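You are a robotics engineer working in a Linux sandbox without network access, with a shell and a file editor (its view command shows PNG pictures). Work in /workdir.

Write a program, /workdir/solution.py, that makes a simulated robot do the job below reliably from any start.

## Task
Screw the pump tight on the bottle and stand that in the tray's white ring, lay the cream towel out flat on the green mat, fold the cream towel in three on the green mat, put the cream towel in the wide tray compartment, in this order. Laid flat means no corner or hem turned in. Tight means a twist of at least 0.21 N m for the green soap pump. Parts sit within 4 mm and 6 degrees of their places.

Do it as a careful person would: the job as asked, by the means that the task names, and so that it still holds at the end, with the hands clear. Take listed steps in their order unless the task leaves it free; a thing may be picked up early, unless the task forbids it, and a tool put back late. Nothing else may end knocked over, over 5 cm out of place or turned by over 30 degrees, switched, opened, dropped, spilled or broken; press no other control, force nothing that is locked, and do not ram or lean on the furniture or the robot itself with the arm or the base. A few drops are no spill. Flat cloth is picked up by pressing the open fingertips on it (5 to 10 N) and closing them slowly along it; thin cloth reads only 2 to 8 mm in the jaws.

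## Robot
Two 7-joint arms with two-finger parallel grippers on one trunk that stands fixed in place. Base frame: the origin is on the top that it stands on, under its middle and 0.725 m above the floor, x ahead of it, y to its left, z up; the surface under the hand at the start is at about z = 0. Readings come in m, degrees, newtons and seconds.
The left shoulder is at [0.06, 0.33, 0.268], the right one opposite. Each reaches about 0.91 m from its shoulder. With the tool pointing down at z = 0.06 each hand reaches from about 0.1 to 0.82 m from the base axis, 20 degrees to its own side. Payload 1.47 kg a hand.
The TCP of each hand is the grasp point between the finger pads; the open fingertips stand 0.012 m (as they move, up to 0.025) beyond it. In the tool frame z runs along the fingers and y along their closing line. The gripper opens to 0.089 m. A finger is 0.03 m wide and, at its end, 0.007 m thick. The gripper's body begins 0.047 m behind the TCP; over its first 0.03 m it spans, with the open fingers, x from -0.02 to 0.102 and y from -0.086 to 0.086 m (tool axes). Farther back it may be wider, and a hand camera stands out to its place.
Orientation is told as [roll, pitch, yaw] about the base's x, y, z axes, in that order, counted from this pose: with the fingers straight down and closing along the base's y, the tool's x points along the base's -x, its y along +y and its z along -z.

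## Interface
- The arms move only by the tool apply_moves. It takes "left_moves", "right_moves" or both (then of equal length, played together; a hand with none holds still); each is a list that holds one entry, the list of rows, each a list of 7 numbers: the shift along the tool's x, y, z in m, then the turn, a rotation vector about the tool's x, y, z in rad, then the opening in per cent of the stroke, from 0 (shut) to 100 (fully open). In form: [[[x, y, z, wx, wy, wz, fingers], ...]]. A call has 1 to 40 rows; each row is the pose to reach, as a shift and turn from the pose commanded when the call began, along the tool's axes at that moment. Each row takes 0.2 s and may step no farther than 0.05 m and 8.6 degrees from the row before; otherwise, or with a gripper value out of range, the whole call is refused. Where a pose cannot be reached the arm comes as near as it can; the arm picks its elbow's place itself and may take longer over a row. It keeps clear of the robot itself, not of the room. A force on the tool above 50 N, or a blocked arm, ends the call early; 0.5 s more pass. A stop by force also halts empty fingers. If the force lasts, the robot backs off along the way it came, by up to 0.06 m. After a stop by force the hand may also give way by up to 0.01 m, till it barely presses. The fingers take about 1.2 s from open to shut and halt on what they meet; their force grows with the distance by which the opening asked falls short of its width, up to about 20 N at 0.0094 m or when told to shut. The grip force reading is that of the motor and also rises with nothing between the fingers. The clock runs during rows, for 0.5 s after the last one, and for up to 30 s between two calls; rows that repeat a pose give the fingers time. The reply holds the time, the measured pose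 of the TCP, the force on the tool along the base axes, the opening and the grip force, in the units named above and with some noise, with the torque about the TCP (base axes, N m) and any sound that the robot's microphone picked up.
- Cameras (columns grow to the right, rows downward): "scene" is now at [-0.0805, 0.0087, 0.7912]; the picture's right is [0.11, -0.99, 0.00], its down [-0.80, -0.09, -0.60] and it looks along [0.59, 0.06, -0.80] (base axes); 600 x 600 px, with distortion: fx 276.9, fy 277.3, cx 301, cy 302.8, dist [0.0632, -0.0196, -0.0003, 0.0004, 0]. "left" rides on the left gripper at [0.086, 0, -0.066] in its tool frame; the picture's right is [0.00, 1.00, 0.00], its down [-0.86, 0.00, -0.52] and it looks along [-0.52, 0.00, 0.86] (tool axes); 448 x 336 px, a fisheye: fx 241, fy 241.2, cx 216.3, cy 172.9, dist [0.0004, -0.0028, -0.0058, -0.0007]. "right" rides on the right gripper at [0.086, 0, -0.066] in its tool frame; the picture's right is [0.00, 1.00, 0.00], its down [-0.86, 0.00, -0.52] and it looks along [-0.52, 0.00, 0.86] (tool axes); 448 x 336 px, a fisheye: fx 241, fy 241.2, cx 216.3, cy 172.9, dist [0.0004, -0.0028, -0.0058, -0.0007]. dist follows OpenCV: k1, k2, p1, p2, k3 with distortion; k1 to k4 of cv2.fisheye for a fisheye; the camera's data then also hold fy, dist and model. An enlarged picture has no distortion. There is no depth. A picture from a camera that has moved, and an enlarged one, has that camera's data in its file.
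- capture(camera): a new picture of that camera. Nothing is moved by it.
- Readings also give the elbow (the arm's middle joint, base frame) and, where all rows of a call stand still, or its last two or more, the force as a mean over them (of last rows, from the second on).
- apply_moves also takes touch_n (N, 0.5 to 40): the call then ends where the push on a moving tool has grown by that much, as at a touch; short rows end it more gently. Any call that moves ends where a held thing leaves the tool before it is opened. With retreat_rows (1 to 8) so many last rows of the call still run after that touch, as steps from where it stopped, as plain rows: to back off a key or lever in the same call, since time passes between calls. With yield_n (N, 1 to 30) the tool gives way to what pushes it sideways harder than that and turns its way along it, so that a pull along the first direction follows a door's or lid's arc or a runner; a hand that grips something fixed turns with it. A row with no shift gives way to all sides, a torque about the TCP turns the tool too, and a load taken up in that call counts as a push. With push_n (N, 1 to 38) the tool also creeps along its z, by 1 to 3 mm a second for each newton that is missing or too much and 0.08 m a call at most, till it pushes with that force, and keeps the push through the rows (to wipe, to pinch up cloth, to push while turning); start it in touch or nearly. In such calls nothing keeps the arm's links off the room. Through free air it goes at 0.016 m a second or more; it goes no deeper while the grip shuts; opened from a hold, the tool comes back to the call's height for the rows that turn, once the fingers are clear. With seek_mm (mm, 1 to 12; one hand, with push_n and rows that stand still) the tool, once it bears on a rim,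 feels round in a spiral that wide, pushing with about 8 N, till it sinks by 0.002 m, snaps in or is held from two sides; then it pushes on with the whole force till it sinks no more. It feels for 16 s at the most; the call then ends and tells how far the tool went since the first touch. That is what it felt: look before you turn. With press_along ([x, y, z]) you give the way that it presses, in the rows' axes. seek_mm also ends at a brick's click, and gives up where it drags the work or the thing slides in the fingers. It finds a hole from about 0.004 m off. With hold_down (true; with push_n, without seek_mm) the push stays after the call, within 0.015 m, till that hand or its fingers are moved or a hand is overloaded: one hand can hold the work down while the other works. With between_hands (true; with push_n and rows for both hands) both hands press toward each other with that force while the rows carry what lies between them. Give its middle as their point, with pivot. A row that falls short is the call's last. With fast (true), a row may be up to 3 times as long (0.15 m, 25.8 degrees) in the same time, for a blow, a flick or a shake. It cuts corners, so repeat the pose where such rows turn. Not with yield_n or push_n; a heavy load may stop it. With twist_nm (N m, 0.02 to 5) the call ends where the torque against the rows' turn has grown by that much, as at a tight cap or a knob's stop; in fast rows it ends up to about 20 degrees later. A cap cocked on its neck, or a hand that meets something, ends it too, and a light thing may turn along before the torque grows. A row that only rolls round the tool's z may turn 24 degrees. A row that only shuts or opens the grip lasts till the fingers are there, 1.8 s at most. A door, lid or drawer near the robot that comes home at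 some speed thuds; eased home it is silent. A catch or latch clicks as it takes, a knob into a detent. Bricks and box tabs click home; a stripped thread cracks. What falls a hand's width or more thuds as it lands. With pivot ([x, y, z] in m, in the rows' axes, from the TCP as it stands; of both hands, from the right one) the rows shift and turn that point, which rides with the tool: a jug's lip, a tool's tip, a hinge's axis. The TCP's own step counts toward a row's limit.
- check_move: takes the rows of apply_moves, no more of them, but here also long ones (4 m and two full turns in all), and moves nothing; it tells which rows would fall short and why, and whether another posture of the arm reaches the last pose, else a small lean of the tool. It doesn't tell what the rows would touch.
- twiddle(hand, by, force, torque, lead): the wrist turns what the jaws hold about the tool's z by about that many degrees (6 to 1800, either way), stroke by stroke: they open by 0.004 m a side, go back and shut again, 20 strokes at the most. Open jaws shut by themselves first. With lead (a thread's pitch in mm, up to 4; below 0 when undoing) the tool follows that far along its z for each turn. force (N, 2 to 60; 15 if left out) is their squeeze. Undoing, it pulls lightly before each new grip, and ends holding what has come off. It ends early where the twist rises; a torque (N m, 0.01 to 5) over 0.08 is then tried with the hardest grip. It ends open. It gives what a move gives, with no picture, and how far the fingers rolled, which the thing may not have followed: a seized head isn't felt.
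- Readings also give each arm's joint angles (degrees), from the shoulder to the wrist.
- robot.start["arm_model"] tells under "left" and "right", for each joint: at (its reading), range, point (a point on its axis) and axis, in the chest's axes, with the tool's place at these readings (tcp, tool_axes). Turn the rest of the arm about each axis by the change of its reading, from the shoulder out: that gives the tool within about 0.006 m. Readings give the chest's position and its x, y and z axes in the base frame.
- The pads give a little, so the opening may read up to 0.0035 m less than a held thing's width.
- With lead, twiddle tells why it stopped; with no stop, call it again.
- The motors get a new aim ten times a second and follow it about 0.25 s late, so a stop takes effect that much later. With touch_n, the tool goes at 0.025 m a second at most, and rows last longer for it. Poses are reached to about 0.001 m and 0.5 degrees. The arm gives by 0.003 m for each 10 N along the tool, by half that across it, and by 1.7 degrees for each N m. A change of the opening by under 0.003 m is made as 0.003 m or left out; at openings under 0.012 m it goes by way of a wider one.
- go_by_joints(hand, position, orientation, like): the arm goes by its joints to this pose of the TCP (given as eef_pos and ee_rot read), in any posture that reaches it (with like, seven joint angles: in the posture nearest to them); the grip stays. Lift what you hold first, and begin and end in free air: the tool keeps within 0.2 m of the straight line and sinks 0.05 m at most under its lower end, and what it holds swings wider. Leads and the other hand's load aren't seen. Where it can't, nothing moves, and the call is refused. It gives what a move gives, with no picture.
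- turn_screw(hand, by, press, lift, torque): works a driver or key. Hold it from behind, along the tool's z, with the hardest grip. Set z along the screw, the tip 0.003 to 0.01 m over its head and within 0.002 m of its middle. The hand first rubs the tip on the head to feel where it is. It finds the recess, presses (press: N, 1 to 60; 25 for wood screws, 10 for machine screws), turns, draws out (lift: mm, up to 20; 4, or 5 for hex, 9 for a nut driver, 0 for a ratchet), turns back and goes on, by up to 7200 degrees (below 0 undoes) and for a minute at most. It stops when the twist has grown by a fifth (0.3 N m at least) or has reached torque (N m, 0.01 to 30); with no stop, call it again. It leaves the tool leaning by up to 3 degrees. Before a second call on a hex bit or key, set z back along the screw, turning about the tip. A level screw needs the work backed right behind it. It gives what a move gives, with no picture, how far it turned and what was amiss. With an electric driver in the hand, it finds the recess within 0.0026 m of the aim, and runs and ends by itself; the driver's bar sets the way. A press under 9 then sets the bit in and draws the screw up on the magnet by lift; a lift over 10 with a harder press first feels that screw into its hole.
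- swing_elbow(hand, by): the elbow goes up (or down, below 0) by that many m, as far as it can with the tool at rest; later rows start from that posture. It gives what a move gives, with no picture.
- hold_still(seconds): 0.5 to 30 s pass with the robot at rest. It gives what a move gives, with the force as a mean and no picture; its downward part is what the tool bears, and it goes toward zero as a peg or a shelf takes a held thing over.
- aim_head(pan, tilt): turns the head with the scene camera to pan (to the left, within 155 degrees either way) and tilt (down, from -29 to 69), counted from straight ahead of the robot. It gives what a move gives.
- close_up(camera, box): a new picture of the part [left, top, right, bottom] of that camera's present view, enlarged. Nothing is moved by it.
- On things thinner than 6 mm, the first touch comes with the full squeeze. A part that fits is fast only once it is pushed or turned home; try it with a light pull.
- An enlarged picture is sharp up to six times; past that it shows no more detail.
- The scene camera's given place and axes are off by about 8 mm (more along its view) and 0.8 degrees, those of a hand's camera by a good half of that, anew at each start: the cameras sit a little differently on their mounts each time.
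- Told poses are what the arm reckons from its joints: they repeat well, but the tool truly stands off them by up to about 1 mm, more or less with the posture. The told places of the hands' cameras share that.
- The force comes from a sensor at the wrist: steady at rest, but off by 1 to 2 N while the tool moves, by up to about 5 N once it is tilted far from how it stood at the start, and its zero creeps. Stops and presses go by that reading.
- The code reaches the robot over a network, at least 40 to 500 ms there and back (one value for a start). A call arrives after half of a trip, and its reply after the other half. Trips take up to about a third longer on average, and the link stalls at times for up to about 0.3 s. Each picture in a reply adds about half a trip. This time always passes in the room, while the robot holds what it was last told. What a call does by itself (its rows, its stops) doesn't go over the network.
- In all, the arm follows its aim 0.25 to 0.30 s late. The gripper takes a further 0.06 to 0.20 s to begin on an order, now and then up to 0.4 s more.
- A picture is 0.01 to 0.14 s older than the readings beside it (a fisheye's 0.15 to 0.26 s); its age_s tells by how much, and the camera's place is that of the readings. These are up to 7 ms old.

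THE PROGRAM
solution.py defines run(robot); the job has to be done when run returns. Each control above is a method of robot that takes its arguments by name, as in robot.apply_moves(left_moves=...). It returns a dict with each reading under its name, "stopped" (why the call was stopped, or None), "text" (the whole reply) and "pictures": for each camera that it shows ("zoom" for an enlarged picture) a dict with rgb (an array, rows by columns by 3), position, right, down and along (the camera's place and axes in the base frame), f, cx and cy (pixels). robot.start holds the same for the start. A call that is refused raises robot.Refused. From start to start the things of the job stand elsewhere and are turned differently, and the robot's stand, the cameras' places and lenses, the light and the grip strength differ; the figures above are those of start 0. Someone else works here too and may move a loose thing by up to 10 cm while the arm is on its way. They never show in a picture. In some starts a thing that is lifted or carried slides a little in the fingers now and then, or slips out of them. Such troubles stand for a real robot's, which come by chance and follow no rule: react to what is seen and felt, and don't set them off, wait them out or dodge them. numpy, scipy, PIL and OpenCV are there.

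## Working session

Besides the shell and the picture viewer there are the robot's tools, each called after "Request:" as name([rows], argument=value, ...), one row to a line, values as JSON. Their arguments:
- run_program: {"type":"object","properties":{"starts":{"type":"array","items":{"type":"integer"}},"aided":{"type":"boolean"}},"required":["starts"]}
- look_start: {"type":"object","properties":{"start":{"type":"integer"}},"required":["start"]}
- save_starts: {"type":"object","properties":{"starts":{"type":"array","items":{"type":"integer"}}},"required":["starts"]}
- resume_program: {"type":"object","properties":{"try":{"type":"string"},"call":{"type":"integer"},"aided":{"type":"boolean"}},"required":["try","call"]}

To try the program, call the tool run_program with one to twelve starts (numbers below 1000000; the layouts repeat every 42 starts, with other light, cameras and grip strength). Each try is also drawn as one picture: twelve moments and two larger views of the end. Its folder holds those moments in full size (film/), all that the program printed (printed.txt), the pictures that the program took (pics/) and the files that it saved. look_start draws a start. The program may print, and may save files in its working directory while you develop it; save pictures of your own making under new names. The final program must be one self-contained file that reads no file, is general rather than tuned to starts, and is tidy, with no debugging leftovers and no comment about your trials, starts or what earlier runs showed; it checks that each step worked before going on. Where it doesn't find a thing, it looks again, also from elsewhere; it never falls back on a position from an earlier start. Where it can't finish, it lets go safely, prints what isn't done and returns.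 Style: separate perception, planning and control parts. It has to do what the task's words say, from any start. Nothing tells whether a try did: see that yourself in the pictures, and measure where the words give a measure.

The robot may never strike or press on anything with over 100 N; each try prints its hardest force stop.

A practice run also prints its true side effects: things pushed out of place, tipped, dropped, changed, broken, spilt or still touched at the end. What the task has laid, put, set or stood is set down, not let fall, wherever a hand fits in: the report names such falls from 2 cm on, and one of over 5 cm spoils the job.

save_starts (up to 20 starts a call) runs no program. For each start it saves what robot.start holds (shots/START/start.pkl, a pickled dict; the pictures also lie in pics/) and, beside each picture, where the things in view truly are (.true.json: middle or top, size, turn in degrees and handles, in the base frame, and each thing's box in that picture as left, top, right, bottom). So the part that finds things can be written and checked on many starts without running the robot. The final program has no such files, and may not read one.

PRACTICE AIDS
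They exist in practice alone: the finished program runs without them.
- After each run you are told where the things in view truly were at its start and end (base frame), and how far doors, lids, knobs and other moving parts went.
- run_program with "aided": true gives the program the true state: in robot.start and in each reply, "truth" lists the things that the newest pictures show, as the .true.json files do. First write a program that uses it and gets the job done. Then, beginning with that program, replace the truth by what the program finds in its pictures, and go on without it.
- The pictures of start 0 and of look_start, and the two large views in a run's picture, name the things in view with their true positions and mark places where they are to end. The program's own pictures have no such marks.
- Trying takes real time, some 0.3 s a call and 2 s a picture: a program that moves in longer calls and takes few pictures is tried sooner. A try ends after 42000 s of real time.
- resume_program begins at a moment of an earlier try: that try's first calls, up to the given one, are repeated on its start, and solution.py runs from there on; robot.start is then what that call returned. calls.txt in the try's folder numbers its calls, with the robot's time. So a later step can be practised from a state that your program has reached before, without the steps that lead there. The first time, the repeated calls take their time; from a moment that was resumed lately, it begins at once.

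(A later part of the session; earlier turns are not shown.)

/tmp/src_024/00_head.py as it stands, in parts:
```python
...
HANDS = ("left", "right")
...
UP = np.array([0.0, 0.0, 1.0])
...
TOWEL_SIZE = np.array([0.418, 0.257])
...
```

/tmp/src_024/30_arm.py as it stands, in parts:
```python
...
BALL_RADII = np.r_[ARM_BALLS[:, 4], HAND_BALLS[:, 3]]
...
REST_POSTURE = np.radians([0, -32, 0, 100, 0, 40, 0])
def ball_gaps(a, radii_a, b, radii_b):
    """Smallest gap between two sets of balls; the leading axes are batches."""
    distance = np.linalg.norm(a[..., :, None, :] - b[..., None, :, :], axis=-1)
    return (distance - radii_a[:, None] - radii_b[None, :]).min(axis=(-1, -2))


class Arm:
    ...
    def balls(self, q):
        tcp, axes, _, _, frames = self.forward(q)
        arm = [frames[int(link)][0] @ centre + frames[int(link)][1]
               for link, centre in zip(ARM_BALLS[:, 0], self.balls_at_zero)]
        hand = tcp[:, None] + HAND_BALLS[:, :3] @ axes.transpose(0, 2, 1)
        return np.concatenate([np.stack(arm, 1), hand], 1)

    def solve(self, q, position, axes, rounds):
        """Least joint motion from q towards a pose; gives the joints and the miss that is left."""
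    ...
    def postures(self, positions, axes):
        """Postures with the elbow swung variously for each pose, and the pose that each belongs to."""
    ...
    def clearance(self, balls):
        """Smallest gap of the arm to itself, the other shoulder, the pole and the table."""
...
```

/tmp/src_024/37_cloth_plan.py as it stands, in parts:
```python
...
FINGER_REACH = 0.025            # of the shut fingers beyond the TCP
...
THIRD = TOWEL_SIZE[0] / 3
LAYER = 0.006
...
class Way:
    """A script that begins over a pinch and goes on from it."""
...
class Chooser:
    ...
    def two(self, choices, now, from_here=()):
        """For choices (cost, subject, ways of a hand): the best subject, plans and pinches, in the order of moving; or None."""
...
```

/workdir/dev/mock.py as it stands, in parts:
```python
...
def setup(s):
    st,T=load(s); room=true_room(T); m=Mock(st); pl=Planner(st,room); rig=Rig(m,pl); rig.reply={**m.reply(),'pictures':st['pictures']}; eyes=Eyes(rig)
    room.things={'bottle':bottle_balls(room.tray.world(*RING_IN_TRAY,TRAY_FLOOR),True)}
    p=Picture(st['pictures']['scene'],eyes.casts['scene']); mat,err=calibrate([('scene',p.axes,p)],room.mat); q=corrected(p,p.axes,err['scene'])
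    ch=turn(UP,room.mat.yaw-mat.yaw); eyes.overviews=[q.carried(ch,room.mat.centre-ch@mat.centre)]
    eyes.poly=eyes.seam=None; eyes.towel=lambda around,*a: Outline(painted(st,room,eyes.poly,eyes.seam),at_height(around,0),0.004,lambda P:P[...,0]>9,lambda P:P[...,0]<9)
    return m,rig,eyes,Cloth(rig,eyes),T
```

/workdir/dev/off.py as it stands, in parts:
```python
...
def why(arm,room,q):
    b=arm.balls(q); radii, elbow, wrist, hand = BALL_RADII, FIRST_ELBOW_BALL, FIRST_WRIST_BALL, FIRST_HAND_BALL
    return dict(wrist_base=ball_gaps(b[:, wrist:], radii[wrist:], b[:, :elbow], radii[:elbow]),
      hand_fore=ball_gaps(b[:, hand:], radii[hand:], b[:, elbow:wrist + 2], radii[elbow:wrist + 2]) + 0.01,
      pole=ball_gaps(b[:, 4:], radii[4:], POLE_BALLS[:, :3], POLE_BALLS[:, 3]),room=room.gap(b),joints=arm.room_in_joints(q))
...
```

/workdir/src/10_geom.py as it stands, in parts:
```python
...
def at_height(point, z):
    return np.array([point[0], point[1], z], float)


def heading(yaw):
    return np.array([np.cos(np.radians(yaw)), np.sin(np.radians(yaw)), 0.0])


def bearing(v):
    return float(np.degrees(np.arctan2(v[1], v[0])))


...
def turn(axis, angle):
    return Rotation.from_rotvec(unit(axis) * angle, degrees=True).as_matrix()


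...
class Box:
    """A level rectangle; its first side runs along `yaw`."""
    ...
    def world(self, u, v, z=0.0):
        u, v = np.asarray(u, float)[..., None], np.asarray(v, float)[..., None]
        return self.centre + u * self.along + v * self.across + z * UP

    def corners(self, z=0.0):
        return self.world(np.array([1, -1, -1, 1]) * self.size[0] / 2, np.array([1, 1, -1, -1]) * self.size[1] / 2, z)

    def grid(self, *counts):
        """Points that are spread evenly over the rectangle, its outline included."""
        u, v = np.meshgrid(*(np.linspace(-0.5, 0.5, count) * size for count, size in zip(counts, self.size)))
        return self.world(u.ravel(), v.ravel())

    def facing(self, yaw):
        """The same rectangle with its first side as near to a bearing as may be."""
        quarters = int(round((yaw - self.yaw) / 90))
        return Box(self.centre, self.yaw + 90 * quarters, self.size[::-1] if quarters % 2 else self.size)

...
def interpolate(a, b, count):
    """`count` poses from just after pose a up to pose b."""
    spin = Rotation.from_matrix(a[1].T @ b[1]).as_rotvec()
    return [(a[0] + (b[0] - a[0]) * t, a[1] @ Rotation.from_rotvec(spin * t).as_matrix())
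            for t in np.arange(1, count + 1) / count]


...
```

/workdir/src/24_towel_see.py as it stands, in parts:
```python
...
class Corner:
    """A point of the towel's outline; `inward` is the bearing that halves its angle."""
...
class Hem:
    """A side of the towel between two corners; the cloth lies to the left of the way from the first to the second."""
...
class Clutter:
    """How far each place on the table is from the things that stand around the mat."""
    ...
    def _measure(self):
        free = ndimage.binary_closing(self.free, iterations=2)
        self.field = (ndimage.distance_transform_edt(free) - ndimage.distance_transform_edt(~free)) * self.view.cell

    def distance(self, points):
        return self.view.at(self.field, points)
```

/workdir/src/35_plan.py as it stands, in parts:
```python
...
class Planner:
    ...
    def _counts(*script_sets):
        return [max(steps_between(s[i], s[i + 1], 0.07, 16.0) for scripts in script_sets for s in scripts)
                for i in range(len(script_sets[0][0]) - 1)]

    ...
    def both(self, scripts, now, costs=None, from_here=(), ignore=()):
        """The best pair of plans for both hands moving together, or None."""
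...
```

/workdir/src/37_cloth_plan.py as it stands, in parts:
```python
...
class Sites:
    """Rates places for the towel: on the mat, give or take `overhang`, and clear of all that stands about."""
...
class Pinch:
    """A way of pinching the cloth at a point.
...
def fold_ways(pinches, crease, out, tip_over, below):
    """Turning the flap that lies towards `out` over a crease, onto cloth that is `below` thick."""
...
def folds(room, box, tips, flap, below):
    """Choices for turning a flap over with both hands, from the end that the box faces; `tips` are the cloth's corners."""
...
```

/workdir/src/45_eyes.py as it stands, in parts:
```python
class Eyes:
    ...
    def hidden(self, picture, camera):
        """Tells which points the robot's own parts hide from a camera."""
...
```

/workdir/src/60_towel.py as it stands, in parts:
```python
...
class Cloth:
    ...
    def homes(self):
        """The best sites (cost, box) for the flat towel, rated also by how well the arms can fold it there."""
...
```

View /tmp/a.png

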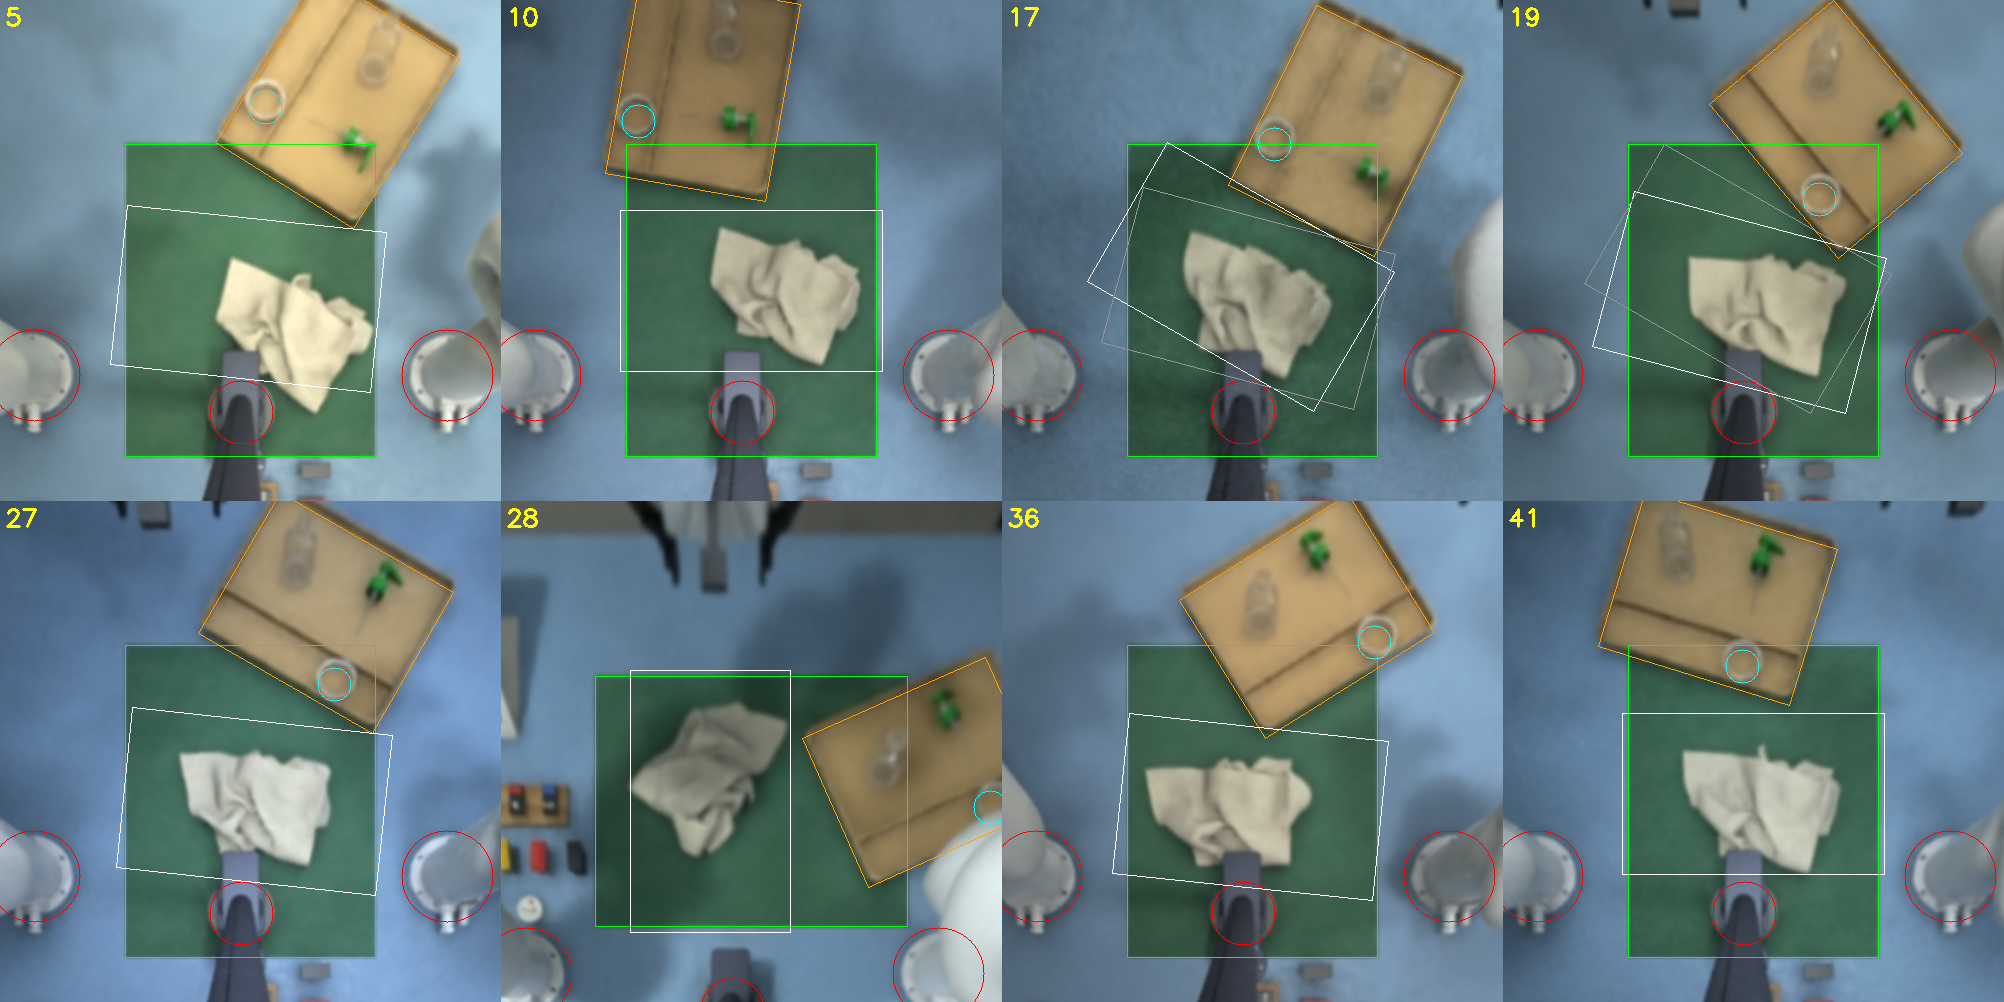

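```bash
cd /workdir; tail -12 /tmp/mock1.txt | cut -c1-250; cat > dev/nofold.py <<'E'
exec(open('/workdir/dev/mock.py').read())
import warnings; warnings.filterwarnings('ignore')
def first_block(pl,hand,way):
    arm=pl.arms[hand]; room=pl.room; s=way.poses; counts=pl._counts([s]); path=s[:1]+[p for a,b,n in zip(s,s[1:],counts) for p in interpolate(a,b,n)]
    q,own=arm.postures(path[0][0][None],path[0][1][None]); best=(-1,'noposture')
    for q0 in q:
        x=q0[None]
        for k,(p,a) in enumerate(path):
            x,miss=arm.solve(x,p[None],a[None],6); b=arm.balls(x); w={k_:float(v[0]) for k_,v in why(arm,room,x).items()}; w['joints']-=0.01; w['miss']=0.004-miss[0]
            w['clear']=float(arm.clearance(b)[0]); w['bottle']=float(ball_gaps(b,BALL_RADII,room.things['bottle'][:,:3],room.things['bottle'][:,3])[0])
            bad=[k_ for k_,v in w.items() if v<=0]
            if bad: break
        else: return 'ok'
        best=max(best,(k,'+'.join(bad)))
    return f'{best[0]}/{len(path)}:{best[1]}'
for s in map(int,sys.argv[1:]):
    m,rig,eyes,cl,T=setup(s); room=rig.planner.room; rng=np.random.default_rng(s)
    room.clutter=c=Clutter(room.mat,room.tray,eyes.overviews); c.free|=eyes.hidden(eyes.overviews[0],'scene')(c.view.points); c._measure()
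    home=min(cl.homes(),key=lambda h:h[0])[1]; res=[]; shown=0
    for i in range(8):
        b0=Box(home.centre+rng.normal(0,0.007,3),home.yaw+rng.normal(0,2.5),home.size)
        for box in (b0,b0.facing(b0.yaw+180)):
            ch=list(folds(room,box,[Corner(p,0) for p in box.corners()],THIRD,LAYER)); r=cl.chooser.two(ch,dict.fromkeys(HANDS,REST_POSTURE))
            res.append(f"{r[1]['left'].merit:.1f}" if r else 'NO')
            if not r and shown<2:
                shown+=1
                for cost,_,w in ch:
                    for h in HANDS:
                        from collections import Counter
                        print('   ',s,round(box.yaw),f'{cost:.1f}',h,dict(Counter(first_block(rig.planner,h,x) for x in w(h))))
    print(s,round(home.yaw),res[::2],res[1::2],flush=True)
E
export OMP_NUM_THREADS=1; python3 dev/nofold.py 5 10 28 > /tmp/a.txt & python3 dev/nofold.py 19 27 36 > /tmp/b.txt; wait; cat /tmp/a.txt /tmp/b.txt | cut -c1-260
```

```text
34 t=243 cpu=7.5 trail-l M84 L(54>0 m10.0) L(178>180 m10.6 off9 tr23 cl168) fold182 fold2 stow stowed
35 t=262 cpu=5.0 trail-l M90 L(123>90 m9.6) L(92>90 m10.3 off9 tr13 cl221) fold89 fold269 stow stowed
36 t=532 cpu=7.5 trail-l M90 L(122>84 m8.4) L(86>84 m9.5 off24 tr-7 cl172) fold88 NOFOLD trail-r M90 L(57>84 m7.8 off24 tr-7 cl172) fold87 NOFOLD trail-l M90 L(58>84 m7.9 off24 tr-7 cl172) fold81 NOFOLD trail-l M90 L(57>84 m8.4 off24 tr-7 cl172) UNFI
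37 t=249 cpu=9.9 trail-l M0 L(150>180 m10.4) s(89>90 m9.8 off9 tr23 cl140) fold180 fold359 stow stowed
38 t=249 cpu=5.9 trail-l M90 L(121>90 m9.5) L(90>90 m10.6 off9 tr14 cl83) fold90 fold270 stow stowed
39 t=253 cpu=9.1 trail-l M0 L(32>0 m10.1) s(92>90 m10.0 off9 tr28 cl145) fold182 fold2 stow stowed
40 t=259 cpu=8.4 trail-r M84 L(113>0 m5.5) s(87>90 m5.0 off9 tr19 cl124) fold0 fold180 stow stowed
41 t=546 cpu=8.4 trail-l M90 L(123>90 m9.0) L(83>90 m9.5 off9 tr15 cl216) fold88 NOFOLD trail-l M90 L(58>90 m9.3 off9 tr15 cl216) fold87 NOFOLD trail-r M90 L(56>90 m8.4 off9 tr15 cl216) fold93 NOFOLD trail-l M90 L(122>90 m9.1 off9 tr15 cl216) UNFINIS

real	11m4.394s
user	21m3.872s
sys	0m12.713s
    5 265 0.1 left {'ok': 7, '0/11:clear': 5}
    5 265 0.1 right {'-1/11:noposture': 6, '1/11:joints': 4, '0/11:room': 1, '0/11:wrist_base+room+clear': 1}
    5 265 3.1 left {'ok': 7, '0/11:clear': 5}
    5 265 3.1 right {'-1/11:noposture': 6, '1/11:joints': 4, '0/11:room': 1, '0/11:wrist_base+room+clear': 1}
    5 265 -0.1 left {'0/11:pole+clear': 6, '0/11:clear': 6}
    5 265 -0.1 right {'ok': 8, '-1/11:noposture': 4}
    5 265 2.9 left {'0/11:pole+clear': 6, '0/11:clear': 6}
    5 265 2.9 right {'ok': 8, '-1/11:noposture': 4}
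    5 262 0.1 left {'ok': 6, '0/11:clear': 4, '10/11:room': 2}
    5 262 0.1 right {'-1/11:noposture': 4, '0/11:room': 2, '4/11:pole+clear': 2, '1/11:joints': 4}
    5 262 3.1 left {'ok': 8, '0/11:clear': 4}
    5 262 3.1 right {'-1/11:noposture': 4, '0/11:room': 2, '5/11:pole+clear': 2, '1/11:joints': 4}
    5 262 -0.1 left {'0/11:pole+clear': 8, '0/11:clear': 4}
    5 262 -0.1 right {'ok': 8, '-1/11:noposture': 4}
    5 262 2.9 left {'0/11:pole+clear': 8, '0/11:clear': 4}
    5 262 2.9 right {'ok': 8, '-1/11:noposture': 4}
5 84 ['5.5', '6.0', '5.6', '5.3', '6.1', '5.1', '5.0', '5.1'] ['NO', 'NO', 'NO', 'NO', 'NO', 'NO', 'NO', 'NO']
    10 271 -0.0 left {'ok': 6, '0/11:clear': 4, '10/11:wrist_base+room+clear': 1, '10/11:room': 1}
    10 271 -0.0 right {'-1/11:noposture': 8, '1/11:joints': 2, '0/11:wrist_base+room+clear': 1, '2/11:joints': 1}
    10 271 3.0 left {'ok': 8, '0/11:clear': 4}
    10 271 3.0 right {'-1/11:noposture': 8, '1/11:joints': 2, '0/11:wrist_base+room+clear': 1, '2/11:joints': 1}
    10 271 0.0 left {'0/11:pole+clear': 6, '0/11:clear': 6}
    10 271 0.0 right {'ok': 8, '-1/11:noposture': 4}
    10 271 3.0 left {'0/11:pole+clear': 6, '0/11:clear': 6}
    10 271 3.0 right {'ok': 8, '-1/11:noposture': 4}
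    10 267 0.0 left {'ok': 7, '0/11:clear': 4, '10/11:room': 1}
    10 267 0.0 right {'-1/11:noposture': 6, '1/11:joints': 5, '2/11:joints': 1}
    10 267 3.0 left {'ok': 8, '0/11:clear': 4}
    10 267 3.0 right {'-1/11:noposture': 6, '1/11:joints': 5, '2/11:joints': 1}
    10 267 -0.0 left {'0/11:clear': 8, '0/11:pole+clear': 4}
    10 267 -0.0 right {'ok': 8, '-1/11:noposture': 4}
    10 267 3.0 left {'0/11:clear': 8, '0/11:pole+clear': 4}
    10 267 3.0 right {'ok': 8, '-1/11:noposture': 4}
10 90 ['4.9', '1.6', '5.7', '5.4', '6.0', '4.9', '5.5', '5.5'] ['NO', '0.6', '0.0', 'NO', '0.4', '-0.0', '1.2', '2.4']
28 0 ['10.2', '10.1', '10.2', '10.4', '10.1', '10.6', '9.8', '9.8'] ['5.5', '5.2', '6.6', '6.5', '6.1', '6.8', '5.6', '5.6']
    19 73 -0.3 left {'-1/11:noposture': 8, '2/11:room': 4}
    19 73 -0.3 right {'9/11:wrist_base+joints+clear': 3, 'ok': 1, '7/11:room+bottle': 4, '7/11:wrist_base+room+clear+bottle': 2, '1/11:clear': 2}
    19 73 2.7 left {'-1/11:noposture': 8, '2/11:room': 4}
    19 73 2.7 right {'ok': 8, '9/11:room+bottle': 2, '1/11:clear': 2}
    19 73 0.3 left {'8/11:clear': 1, '7/11:clear': 5, '7/11:room+bottle': 5, '7/11:room+clear+bottle': 1}
    19 73 0.3 right {'0/11:clear': 8, '0/11:pole+clear': 4}
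    19 73 3.3 left {'ok': 10, '9/11:room+bottle': 2}
    19 73 3.3 right {'0/11:clear': 8, '0/11:pole+clear': 4}
    19 253 0.3 left {'ok': 1, '5/11:room+bottle': 1, '0/11:clear': 6, '9/11:room': 1, '8/11:joints': 2, '4/11:room+bottle': 1}
    19 253 0.3 right {'2/11:wrist_base+joints+clear': 2, '-1/11:noposture': 2, '4/11:pole+joints+clear': 1, '2/11:room': 2, '1/11:joints': 2, '0/11:room': 2, '4/11:pole+clear': 1}
    19 253 3.3 left {'ok': 4, '5/11:room+bottle': 2, '0/11:clear': 6}
    19 253 3.3 right {'2/11:wrist_base+joints+clear': 2, '-1/11:noposture': 2, '4/11:pole+clear': 2, '2/11:room': 2, '1/11:joints': 2, '0/11:room': 2}
    19 253 -0.3 left {'0/11:clear': 8, '0/11:pole+clear': 3, '2/11:room': 1}
    19 253 -0.3 right {'ok': 4, '5/11:room+bottle': 1, '-1/11:noposture': 4, '2/11:joints': 2, '4/11:room+bottle': 1}
    19 253 2.7 left {'0/11:clear': 8, '0/11:pole+clear': 3, '2/11:room': 1}
    19 253 2.7 right {'ok': 4, '5/11:room+bottle': 2, '-1/11:noposture': 4, '2/11:joints': 2}
19 75 ['NO', 'NO', 'NO', 'NO', '2.7', 'NO', '3.3', '3.3'] ['NO', 'NO', 'NO', 'NO', 'NO', 'NO', 'NO', 'NO']
    27 261 0.2 left {'ok': 4, '4/11:room+bottle': 2, '0/11:clear': 5, '10/11:room': 1}
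    27 261 0.2 right {'-1/11:noposture': 6, '4/11:pole+clear': 2, '0/11:room': 1, '1/11:joints': 2, '0/11:wrist_base+room+clear': 1}
    27 261 3.2 left {'ok': 5, '4/11:room+bottle': 2, '0/11:clear': 5}
    27 261 3.2 right {'-1/11:noposture': 6, '5/11:pole+clear': 2, '0/11:room': 1, '1/11:joints': 2, '0/11:wrist_base+room+clear': 1}
    27 261 -0.2 left {'0/11:pole+clear': 8, '0/11:clear': 4}
    27 261 -0.2 right {'ok': 6, '4/11:room+bottle': 2, '-1/11:noposture': 4}
    27 261 2.8 left {'0/11:pole+clear': 8, '0/11:clear': 4}
    27 261 2.8 right {'ok': 6, '4/11:room+bottle': 2, '-1/11:noposture': 4}
    27 267 0.1 left {'ok': 5, '4/11:room+bottle': 2, '0/11:clear': 5}
    27 267 0.1 right {'-1/11:noposture': 6, '0/11:room': 1, '1/11:joints': 4, '0/11:wrist_base+room+clear': 1}
    27 267 3.1 left {'ok': 5, '4/11:room+bottle': 2, '0/11:clear': 5}
    27 267 3.1 right {'-1/11:noposture': 6, '0/11:room': 1, '1/11:joints': 4, '0/11:wrist_base+room+clear': 1}
    27 267 -0.1 left {'0/11:pole+clear': 6, '0/11:clear': 6}
    27 267 -0.1 right {'ok': 6, '4/11:room+bottle': 2, '-1/11:noposture': 4}
    27 267 2.9 left {'0/11:pole+clear': 6, '0/11:clear': 6}
    27 267 2.9 right {'ok': 6, '4/11:room+bottle': 2, '-1/11:noposture': 4}
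27 84 ['4.6', '4.1', '4.7', '5.1', '4.9', '4.8', '4.4', '4.3'] ['NO', 'NO', 'NO', 'NO', 'NO', 'NO', 'NO', 'NO']
    36 263 0.1 left {'ok': 5, '0/11:clear': 6, '2/11:clear': 1}
    36 263 0.1 right {'-1/11:noposture': 6, '4/11:pole+clear': 2, '0/11:room': 1, '2/11:joints': 2, '0/11:wrist_base+room+clear': 1}
    36 263 3.1 left {'ok': 5, '0/11:clear': 6, '2/11:clear': 1}
    36 263 3.1 right {'-1/11:noposture': 6, '5/11:pole+clear': 2, '0/11:room': 1, '2/11:joints': 2, '0/11:wrist_base+room+clear': 1}
    36 263 -0.1 left {'0/11:pole+clear': 8, '0/11:clear': 4}
    36 263 -0.1 right {'ok': 8, '-1/11:noposture': 4}
    36 263 2.9 left {'0/11:pole+clear': 8, '0/11:clear': 4}
    36 263 2.9 right {'ok': 8, '-1/11:noposture': 4}
    36 264 0.1 left {'ok': 7, '0/11:clear': 5}
    36 264 0.1 right {'-1/11:noposture': 4, '0/11:room': 1, '4/11:pole+clear': 2, '0/11:wrist_base+room+clear': 1, '1/11:wrist_base+joints+clear': 2, '1/11:joints': 2}
    36 264 3.1 left {'ok': 7, '0/11:clear': 5}
    36 264 3.1 right {'-1/11:noposture': 4, '0/11:room': 1, '5/11:pole+clear': 2, '0/11:wrist_base+room+clear': 1, '1/11:wrist_base+joints+clear': 2, '1/11:joints': 2}
    36 264 -0.1 left {'0/11:pole+clear': 8, '0/11:clear': 4}
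    36 264 -0.1 right {'ok': 8, '-1/11:noposture': 4}
    36 264 2.9 left {'0/11:pole+clear': 8, '0/11:clear': 4}
    36 264 2.9 right {'ok': 8, '-1/11:noposture': 4}
36 84 ['4.6', '5.2', '4.2', '5.6', '5.2', '4.8', '5.1', '3.9'] ['NO', 'NO', 'NO', 'NO', 'NO', 'NO', 'NO', 'NO']
```

```bash
cd /workdir; cat > /tmp/fv.py <<'E'
exec(open('/workdir/dev/mock.py').read())
import warnings; warnings.filterwarnings('ignore')
def fways(pinches, crease, out, tip_over, below, extra):
    ways=[]
    for pinch in pinches:
      for ex in extra:
        reach, poses = 2 * (pinch.point - crease) @ out - 0.012 - pinch.opening / 2, []
        for angle in (25, 60, 90, 120, 155, 180):
            share, rise = (1 - np.cos(np.radians(angle))) / 2, np.sin(np.radians(angle)) * 0.36 * reach
            axes = turn(out,ex*min(angle/60,1))@turn(np.cross(out, UP), tip_over * angle / 180) @ pinch.axes
            tips = pinch.point - out * reach * share + UP * (rise + 0.004 + angle / 180 * (below + 0.004 + tip_over / 7000))
            poses.append((tips - axes[:, 2] * FINGER_REACH, axes))
        away = poses[-1][0] - axes[:, 2] * 0.04
        ways.append(Way(pinch, poses + [(away, axes), (away + UP * 0.06, axes)]))
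    return ways
V={'base':((0,0.02),(0,25,-25),(0,)),'m45':((0.045,),(0,25,-25),(0,)),'m70':((0.07,),(0,25,-25),(0,)),'l40':((0,0.02),(0,25,-25,40,-40),(0,)),'ex':((0,0.02),(0,25,-25),(0,20,-20)),'m45l40':((0.045,),(0,25,-25,40,-40),(0,))}
for s in map(int,sys.argv[1:]):
    m,rig,eyes,cl,T=setup(s); room=rig.planner.room; rng=np.random.default_rng(s)
    room.clutter=c=Clutter(room.mat,room.tray,eyes.overviews); c.free|=eyes.hidden(eyes.overviews[0],'scene')(c.view.points); c._measure()
    home=min(cl.homes(),key=lambda h:h[0])[1]
    for name,(mores,leans,extra) in V.items():
        res=[]
        for box in (home,home.facing(home.yaw+180)):
            tips=[Corner(p,0) for p in box.corners()]; hem=Hem(tips[3],tips[0],False); crease=box.world(box.size[0]/2-THIRD,0); P={}
            for cn in hem.corners:
                along=hem.along if cn is hem.corners[0] else -hem.along
                P[cn]=[Pinch(at_height(cn.point+along*(0.02+mo)-hem.outward*0.014,0),bearing(-hem.outward),90+fl,0.036,0,le) for mo in mores for fl in (0,180) for le in leans]
            best=None
            for sense,tip in itertools.product((1,-1),(45,0)):
                at=dict(zip(HANDS,hem.corners[::-sense])); W={h:fways(P[at[h]],crease,box.along,tip,LAYER,extra) for h in HANDS}
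                r=rig.planner.both({h:[w.poses for w in W[h]] for h in HANDS},dict.fromkeys(HANDS,REST_POSTURE))
                res.append(f"{r['left'].merit:4.1f}" if r else '  - ')
            res.append('|')
        print(s,f'{name:7s}',' '.join(res),flush=True)
E
export OMP_NUM_THREADS=1; python3 /tmp/fv.py 5 10 17 41 > /tmp/a.txt & python3 /tmp/fv.py 19 27 36 3 > /tmp/b.txt; wait; cat /tmp/a.txt /tmp/b.txt | cut -c1-260
```

```text
5 base      -   8.2   -    -  |   -    -    -    -  |
5 m45       -    -    -    -  |   -    -    -    -  |
5 m70       -    -    -    -  |   -    -    -    -  |
5 l40      6.1  8.2   -    -  |  5.0  6.0   -    -  |
5 ex        -   8.2   -    -  |   -    -    -    -  |
5 m45l40    -    -    -    -  |   -    -    -    -  |
10 base      -   8.3   -    -  |  4.0  6.2   -    -  |
10 m45       -    -    -    -  |   -    -    -    -  |
10 m70       -    -    -    -  |   -    -    -    -  |
10 l40       -   8.3   -    -  |  5.8  7.5   -    -  |
10 ex        -   8.3   -    -  |  3.3  6.2   -    -  |
10 m45l40    -    -    -    -  |   -    -    -    -  |
17 base      -   9.7  7.0  8.5 |   -    -   5.5  7.0 |
17 m45       -   8.6   -    -  |   -    -    -    -  |
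17 m70       -   8.6   -   7.2 |   -    -    -    -  |
17 l40       -   9.7  7.0  8.5 |   -    -   5.5  7.0 |
17 ex        -   9.7  7.0  8.5 |   -   4.7  7.6  8.1 |
17 m45l40    -   8.6   -    -  |   -    -    -    -  |
41 base      -   6.2   -    -  |  2.9   -    -    -  |
41 m45       -    -    -    -  |   -    -    -    -  |
41 m70       -    -    -    -  |   -    -    -    -  |
41 l40       -   6.2   -    -  |  2.9   -    -    -  |
41 ex        -   6.2   -    -  |  2.9   -    -    -  |
41 m45l40    -    -    -    -  |   -    -    -    -  |
19 base      -    -    -    -  |   -    -    -    -  |
19 m45       -    -    -    -  |   -    -    -    -  |
19 m70       -    -    -    -  |   -    -    -    -  |
19 l40       -    -    -    -  |   -    -    -    -  |
19 ex        -    -    -    -  |   -    -    -    -  |
19 m45l40    -    -    -    -  |   -    -    -    -  |
27 base      -   7.7   -    -  |   -    -    -    -  |
27 m45       -    -    -    -  |   -    -    -    -  |
27 m70       -    -    -    -  |   -    -    -    -  |
27 l40       -   7.7   -    -  |   -    -    -    -  |
27 ex        -   8.2   -    -  |   -    -    -    -  |
27 m45l40    -    -    -    -  |   -    -    -    -  |
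36 base      -   8.1   -    -  |   -    -    -    -  |
36 m45       -    -    -    -  |   -    -    -    -  |
36 m70       -    -    -    -  |   -    -    -    -  |
36 l40      6.5  8.1   -    -  |  3.7  5.5   -    -  |
36 ex        -   8.1   -    -  |   -    -    -    -  |
36 m45l40    -    -    -    -  |   -    -    -    -  |
3 base     7.5  9.7   -    -  |  7.3  8.5   -    -  |
3 m45       -    -    -    -  |   -    -    -    -  |
3 m70       -    -    -    -  |   -    -    -    -  |
3 l40      7.5  9.7   -    -  |  7.3  8.8   -    -  |
3 ex       7.0  9.7   -    -  |  6.9  8.5   -    -  |
3 m45l40    -    -    -    -  |   -    -    -    -  |
```

```bash
cd /workdir; cat > /tmp/fv2.py <<'E'
exec(open('/workdir/dev/mock.py').read())
import warnings; warnings.filterwarnings('ignore')
for s in map(int,sys.argv[1:]):
    m,rig,eyes,cl,T=setup(s); room=rig.planner.room; rng=np.random.default_rng(s)
    room.clutter=c=Clutter(room.mat,room.tray,eyes.overviews); c.free|=eyes.hidden(eyes.overviews[0],'scene')(c.view.points); c._measure()
    out=[]
    for k in (0,1):
        cost,site=Sites(room,0.025).best(TOWEL_SIZE)[0]; res=[]
        for box in (site,site.facing(site.yaw+180)):
            r=cl.chooser.two(list(folds(room,box,[Corner(p,0) for p in box.corners()],THIRD,LAYER)),dict.fromkeys(HANDS,REST_POSTURE)); res.append(f"{r[1]['left'].merit:4.1f}" if r else '  NO')
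        out.append(f"cost {cost:5.1f} at {site.centre[:2].round(3)} {site.yaw:4.0f} tr {1000*room.tray.distance(site.grid(30,30)).min():3.0f} folds {' '.join(res)}")
        if k==0:
            t=room.tray; P=site.grid(30,30)
            d=max((heading(site.yaw+q) for q in (0,90,180,270)),key=lambda d:t.distance(P-d*0.035).min())
            room.tray=Box(t.centre+d*0.035,t.yaw,t.size); room.things['bottle'][:,:3]+=d*0.035; out.append(f'dir {bearing(d):4.0f} cl {1000*c.distance(room.tray.grid(9,9)).min():3.0f}')
    print(s,' | '.join(out),flush=True)
E
export OMP_NUM_THREADS=1; python3 /tmp/fv2.py $(seq 0 2 41) > /tmp/a.txt & python3 /tmp/fv2.py $(seq 1 2 41) > /tmp/b.txt; wait; cat /tmp/a.txt /tmp/b.txt | sort -k3 -n | cut -c1-260
```

```text
16 cost   0.0 at [0.416 0.036]   90 tr  27 folds  7.5 10.7 | dir  -90 cl  30 | cost   0.0 at [0.401 0.004]   90 tr  26 folds  7.0 10.5
6 cost   0.0 at [0.391 0.054]   90 tr  28 folds  8.6 10.8 | dir  -90 cl  -8 | cost   0.0 at [0.391 0.042]   90 tr  50 folds  8.8 10.8
9 cost   0.1 at [0.398 0.054]   90 tr  21 folds  7.9 10.8 | dir  -90 cl  -8 | cost   0.0 at [0.401 0.026]   90 tr  28 folds  8.4 10.7
21 cost   0.2 at [0.441 0.054]   90 tr  24 folds  6.7   NO | dir  -90 cl  25 | cost   0.0 at [0.419 0.029]   90 tr  25 folds  7.2  8.4
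8 cost   0.2 at [0.404 0.054]   90 tr  20 folds  6.2  9.6 | dir  -90 cl  75 | cost   0.0 at [0.401 0.026]   90 tr  27 folds  8.1 10.7
4 cost   0.3 at [0.351 0.129]   90 tr  26 folds  5.3 10.8 | dir  -90 cl  17 | cost   0.2 at [0.382 0.104]   90 tr  25 folds  7.7 10.8
26 cost   0.4 at [0.338 0.061]   90 tr  18 folds  5.9  9.6 | dir  -90 cl  17 | cost   0.0 at [0.376 0.045]   90 tr  26 folds  8.2 10.8
32 cost   0.6 at [0.338 0.051]   96 tr  17 folds  6.8  9.6 | dir  -84 cl  31 | cost   0.0 at [0.388 0.045]   90 tr  26 folds  8.4 10.8
33 cost   0.6 at [0.319 0.145]   90 tr  21 folds   NO  9.9 | dir   -0 cl  -7 | cost   0.3 at [0.326 0.12 ]   90 tr  25 folds  6.1 10.8
31 cost   0.7 at [0.319 0.158]   90 tr  21 folds   NO  9.5 | dir  -90 cl  24 | cost   0.4 at [0.326 0.136]   90 tr  26 folds  6.2 10.6
13 cost   0.8 at [ 0.561 -0.044]    0 tr  20 folds  6.3  9.5 | dir  180 cl 108 | cost   0.3 at [ 0.533 -0.004]    0 tr  26 folds  8.6 10.8
25 cost   0.8 at [0.279 0.092]   90 tr  16 folds  4.8 10.2 | dir  -90 cl   7 | cost   0.3 at [0.291 0.079]   90 tr  24 folds  5.1 10.4
20 cost   1.1 at [0.41 0.07]   90 tr  12 folds  6.8 10.7 | dir  -90 cl   0 | cost   0.0 at [0.407 0.048]   90 tr  25 folds  8.2 10.7
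2 cost   1.2 at [0.454 0.067]   90 tr  13 folds  5.9  9.1 | dir  -90 cl  40 | cost   0.1 at [0.441 0.048]   90 tr  26 folds  6.4 10.6
39 cost   1.2 at [0.457 0.067]   90 tr  14 folds  4.9  9.1 | dir  -90 cl  56 | cost   0.1 at [0.441 0.045]   90 tr  27 folds  6.5 10.6
12 cost   1.3 at [0.335 0.001]    0 tr  33 folds 10.0  8.1 | dir  -90 cl  66 | cost   1.3 at [0.335 0.001]    0 tr  68 folds 10.0  8.1
14 cost   1.3 at [0.31  0.067]   90 tr  13 folds  5.9  9.4 | dir  -90 cl  19 | cost   0.3 at [0.322 0.054]   90 tr  21 folds  5.1 10.7
18 cost   1.3 at [0.385 0.017]    0 tr  23 folds  9.9  8.2 | dir  -90 cl   8 | cost   0.4 at [0.441 0.058]   90 tr  17 folds  6.6 10.6
22 cost   1.3 at [0.385 0.061]    0 tr  17 folds  9.9  7.0 | dir  -90 cl   9 | cost   0.5 at [0.448 0.108]   90 tr  19 folds  6.9 10.4
30 cost   1.3 at [0.385 0.011]    0 tr  23 folds  9.9  8.2 | dir  -90 cl  -1 | cost   0.2 at [0.432 0.054]   90 tr  21 folds  7.1 10.6
34 cost   1.3 at [0.385 0.014]    0 tr  23 folds 10.0  8.2 | dir  -90 cl  24 | cost   0.2 at [0.401 0.058]   90 tr  21 folds  7.6 10.8
37 cost   1.3 at [0.385 0.017]    0 tr  23 folds  9.9  8.2 | dir  -90 cl  26 | cost   0.4 at [0.444 0.058]   90 tr  18 folds  6.5 10.6
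0 cost   1.4 at [0.385 0.104]    0 tr  17 folds  9.9  5.2 | dir  -90 cl  62 | cost   0.6 at [0.432 0.151]   90 tr  19 folds   NO 10.6
28 cost   1.4 at [0.335 0.036]    0 tr  20 folds 10.0  6.5 | dir  -90 cl  80 | cost   1.3 at [0.335 0.004]    0 tr  24 folds 10.0  7.9
29 cost   1.4 at [ 0.385 -0.08 ]    0 tr 128 folds  9.7  5.7 | dir  -90 cl  14 | cost   0.6 at [ 0.451 -0.146]   90 tr  19 folds  9.4  5.9
11 cost   1.5 at [0.526 0.015]   90 tr  17 folds  5.7  8.1 | dir  180 cl 114 | cost   1.2 at [ 0.564 -0.041]    0 tr  17 folds   NO  7.2
23 cost   1.7 at [ 0.236 -0.015]   90 tr  20 folds  5.0  4.8 | dir   -0 cl  73 | cost   1.5 at [ 0.271 -0.015]   90 tr  21 folds  5.1  5.8
40 cost   1.7 at [0.385 0.157]    0 tr  19 folds 10.0  5.0 | dir  -90 cl  80 | cost   1.5 at [0.385 0.123]    0 tr  19 folds 10.1  5.8
1 cost   1.8 at [ 0.214 -0.015]   90 tr  14 folds  3.8  3.1 | dir   -0 cl   8 | cost   1.6 at [ 0.249 -0.015]   90 tr  15 folds  5.0  5.0
3 cost   1.8 at [ 0.224 -0.015]   90 tr  22 folds  4.2  4.0 | dir   -0 cl  95 | cost   1.6 at [ 0.258 -0.015]   90 tr  23 folds  5.4  5.7
35 cost   1.8 at [ 0.218 -0.015]   90 tr  13 folds  3.9  3.9 | dir   -0 cl  -0 | cost   1.6 at [ 0.252 -0.015]   90 tr  14 folds  5.1  5.7
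38 cost   1.9 at [0.589 0.015]   90 tr  14 folds  8.0  3.5 | dir  180 cl 110 | cost   1.7 at [0.554 0.015]   90 tr  15 folds  9.2  7.8
7 cost   1.9 at [ 0.208 -0.015]   90 tr  14 folds  3.1  2.5 | dir   -0 cl  -8 | cost   1.7 at [ 0.242 -0.015]   90 tr  15 folds  5.0  4.5
10 cost   2.0 at [ 0.196 -0.015]   90 tr  14 folds  5.0  0.7 | dir   -0 cl  42 | cost   1.8 at [ 0.23  -0.015]   90 tr  14 folds  7.1  3.7
15 cost   2.0 at [ 0.196 -0.015]   90 tr  15 folds  5.2  0.6 | dir   -0 cl   0 | cost   1.7 at [ 0.23  -0.015]   90 tr  15 folds  4.7  3.6
41 cost   2.1 at [ 0.192 -0.015]   90 tr  15 folds  2.1 -0.4 | dir   -0 cl  64 | cost   1.8 at [ 0.227 -0.015]   90 tr  15 folds  3.9  3.1
24 cost   2.9 at [ 0.189 -0.009]   90 tr  10 folds  3.4  0.3 | dir   -0 cl  84 | cost   1.9 at [ 0.211 -0.015]   90 tr  23 folds  3.4  2.6
5 cost   4.5 at [ 0.183 -0.012]   84 tr   1 folds  5.1   NO | dir   -6 cl  37 | cost   2.5 at [ 0.189 -0.015]   90 tr  12 folds  4.9  0.1
27 cost   4.7 at [ 0.18  -0.021]   84 tr   4 folds  4.2   NO | dir   -6 cl  66 | cost   3.0 at [ 0.186 -0.015]   90 tr  10 folds  4.7   NO
36 cost  11.1 at [ 0.171 -0.012]   84 tr  -7 folds  4.8   NO | dir   -6 cl  69 | cost   3.5 at [ 0.183 -0.015]   90 tr   5 folds  4.5   NO
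17 cost  11.4 at [ 0.183 -0.009]   75 tr  -9 folds  6.3   NO | dir  -15 cl  89 | cost   5.7 at [ 0.205 -0.015]   75 tr   3 folds  6.6   NO
19 cost  14.8 at [0.177 0.007]   75 tr -10 folds   NO   NO | dir  -15 cl  81 | cost   7.0 at [ 0.196 -0.012]   75 tr  -2 folds  3.9   NO
```

```bash
cd /workdir; cat > /tmp/fv3.py <<'E'
exec(open('/workdir/dev/mock.py').read())
import warnings; warnings.filterwarnings('ignore')
V={'base':((0,25,-25),(0,)),'l40':((0,25,-25,40,-40),(0,)),'s+8':((0,25,-25),(0,8)),'s-8':((0,25,-25),(0,-8)),'both':((0,25,-25,40,-40),(0,8,-8))}
for s in map(int,sys.argv[1:]):
    m,rig,eyes,cl,T=setup(s); room=rig.planner.room; rng=np.random.default_rng(s)
    room.clutter=c=Clutter(room.mat,room.tray,eyes.overviews); c.free|=eyes.hidden(eyes.overviews[0],'scene')(c.view.points); c._measure()
    cost,site=Sites(room,0.025).best(TOWEL_SIZE)[0]
    t=room.tray; P=site.grid(30,30)
    d=max((heading(site.yaw+q) for q in (0,90,180,270)),key=lambda d:t.distance(P-d*0.035).min())
    room.tray=Box(t.centre+d*0.035,t.yaw,t.size); room.things['bottle'][:,:3]+=d*0.035
    cost,home=Sites(room,0.025).best(TOWEL_SIZE)[0]
    for name,(leans,scoops) in V.items():
      res=[]
      for dy in (0,0.015):
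        h=Box(home.centre+home.along*dy,home.yaw,home.size)
        for box in (h,h.facing(h.yaw+180)):
            tips=[Corner(p,0) for p in box.corners()]; hem=Hem(tips[3],tips[0],False); crease=box.world(box.size[0]/2-THIRD,0); P={}
            for cn in hem.corners:
                along=hem.along if cn is hem.corners[0] else -hem.along
                P[cn]=[Pinch(at_height(cn.point+along*(0.02+mo)-hem.outward*0.014,0),bearing(-hem.outward),90+fl,0.036,0,le,sc) for mo in (0,0.02) for fl in (0,180) for le in leans for sc in scoops]
            best=-9
            for sense,tip in itertools.product((1,-1),(0,)):
                at=dict(zip(HANDS,hem.corners[::-sense])); W={h:fold_ways(P[at[h]],crease,box.along,tip,LAYER) for h in HANDS}
                r=rig.planner.both({h:[w.poses for w in W[h]] for h in HANDS},dict.fromkeys(HANDS,REST_POSTURE))
                if r: best=max(best,r['left'].merit)
            res.append(f"{best:4.1f}" if best>-9 else '  - ')
        res.append('|')
      print(s,f'{name:7s}',' '.join(res),flush=True)
E
export OMP_NUM_THREADS=1; python3 /tmp/fv3.py 5 17 36 > /tmp/a.txt & python3 /tmp/fv3.py 19 27 41 > /tmp/b.txt; wait; cat /tmp/a.txt /tmp/b.txt | cut -c1-260
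```

```text
5 base     8.2  5.2 |  7.0  6.6 |
5 l40      8.2  7.2 |  7.3  7.3 |
5 s+8      8.2  5.2 |  7.0  6.6 |
5 s-8      9.4  8.3 |  8.8  9.2 |
5 both     9.4  8.6 |  8.8  9.5 |
17 base     9.2   -  |  8.9   -  |
17 l40      9.2   -  |  8.9   -  |
17 s+8      9.2   -  |  8.9   -  |
17 s-8      9.7  5.6 |  9.5  7.4 |
17 both     9.7  5.6 |  9.5  7.4 |
36 base     7.8   -  |  6.5  6.0 |
36 l40      7.8  6.8 |  7.2  7.0 |
36 s+8      7.8   -  |  6.5  6.0 |
36 s-8      9.4  7.7 |  8.7  8.9 |
36 both     9.4  7.8 |  8.7  9.1 |
19 base     7.2   -  |  7.8   -  |
19 l40      7.2   -  |  7.8   -  |
19 s+8      7.6   -  |  8.0   -  |
19 s-8      7.8  4.8 |  8.2  6.8 |
19 both     8.3  4.8 |  8.7  6.8 |
27 base     8.0   -  |  6.7  4.5 |
27 l40      8.0   -  |  7.2  4.5 |
27 s+8      8.0   -  |  6.7  5.3 |
27 s-8      9.4  6.8 |  8.8  7.3 |
27 both     9.4  7.5 |  8.8  8.3 |
41 base     7.2   -  |   -    -  |
41 l40      7.2   -  |   -    -  |
41 s+8      7.2   -  |   -    -  |
41 s-8      8.2   -  |  7.4  8.0 |
41 both     8.2   -  |  7.4  8.0 |
```

```bash
cd /workdir; cat > /tmp/p.py <<'E'
s=open('/tmp/fv3.py').read()
s=s.replace(s[s.index("V={"):s.index("for s in map")],"""L3,L5=(0,25,-25),(0,25,-25,40,-40)
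V={'l40':(L5,(0,),(90,)),'d12':(L3,(0,0.012),(90,)),'d12l40':(L5,(0,0.012),(90,)),'tw20':(L3,(0,),(90,70,110)),'tw20l40':(L5,(0,),(90,70,110)),'tw35':(L3,(0,),(90,55,125))}
""")
s=s.replace("(leans,scoops)","(leans,deep,tws)").replace("hem.outward*0.014,0),bearing(-hem.outward),90+fl,0.036,0,le,sc)","hem.outward*(0.014+de),0),bearing(-hem.outward),tw+fl,0.036,0,le)").replace("for sc in scoops","for de in deep for tw in tws")
open('/tmp/fv4.py','w').write(s)
E
python3 /tmp/p.py; export OMP_NUM_THREADS=1; python3 /tmp/fv4.py 5 17 36 > /tmp/a.txt & python3 /tmp/fv4.py 19 27 41 > /tmp/b.txt; wait; cat /tmp/a.txt /tmp/b.txt | cut -c1-260
```

```text
5 l40      8.2  7.2 |  7.3  7.3 |
5 d12      9.3  6.3 |  8.1  7.7 |
5 d12l40   9.3  7.3 |  8.1  8.2 |
5 tw20     9.6  8.4 |  8.8  9.3 |
5 tw20l40  9.7  9.0 |  9.2  9.5 |
5 tw35     9.6  9.1 |  9.3  9.3 |
17 l40      9.2   -  |  8.9   -  |
17 d12      9.5   -  |  8.9   -  |
17 d12l40   9.5   -  |  8.9   -  |
17 tw20    10.4  6.0 | 10.0  8.0 |
17 tw20l40 10.4  7.9 | 10.0  8.4 |
17 tw35    10.5  8.4 | 10.2  9.3 |
36 l40      7.8  6.8 |  7.2  7.0 |
36 d12      9.2  5.7 |  7.4  7.2 |
36 d12l40   9.2  7.0 |  7.8  7.2 |
36 tw20     9.3  7.8 |  8.8  9.0 |
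36 tw20l40  9.5  8.1 |  9.1  9.2 |
36 tw35     9.3  8.6 |  9.0  9.0 |
19 l40      7.2   -  |  7.8   -  |
19 d12      8.1   -  |  8.3   -  |
19 d12l40   8.1   -  |  8.3   -  |
19 tw20     8.2  5.3 |  8.6  7.4 |
19 tw20l40  8.2  6.8 |  8.6  7.4 |
19 tw35     9.0  7.9 |  9.5  8.6 |
27 l40      8.0   -  |  7.2  4.5 |
27 d12      9.3  4.5 |  7.8  5.4 |
27 d12l40   9.3  4.5 |  7.9  5.4 |
27 tw20     9.4  6.8 |  8.8  7.6 |
27 tw20l40  9.6  6.8 |  8.8  7.7 |
27 tw35     9.5  7.7 |  9.1  7.8 |
41 l40      7.2   -  |   -    -  |
41 d12      7.5   -  |   -    -  |
41 d12l40   7.5   -  |   -    -  |
41 tw20     8.6  8.4 |   -    -  |
41 tw20l40  8.6  8.3 |   -    -  |
41 tw35     9.0   -  |  8.6  8.6 |
```

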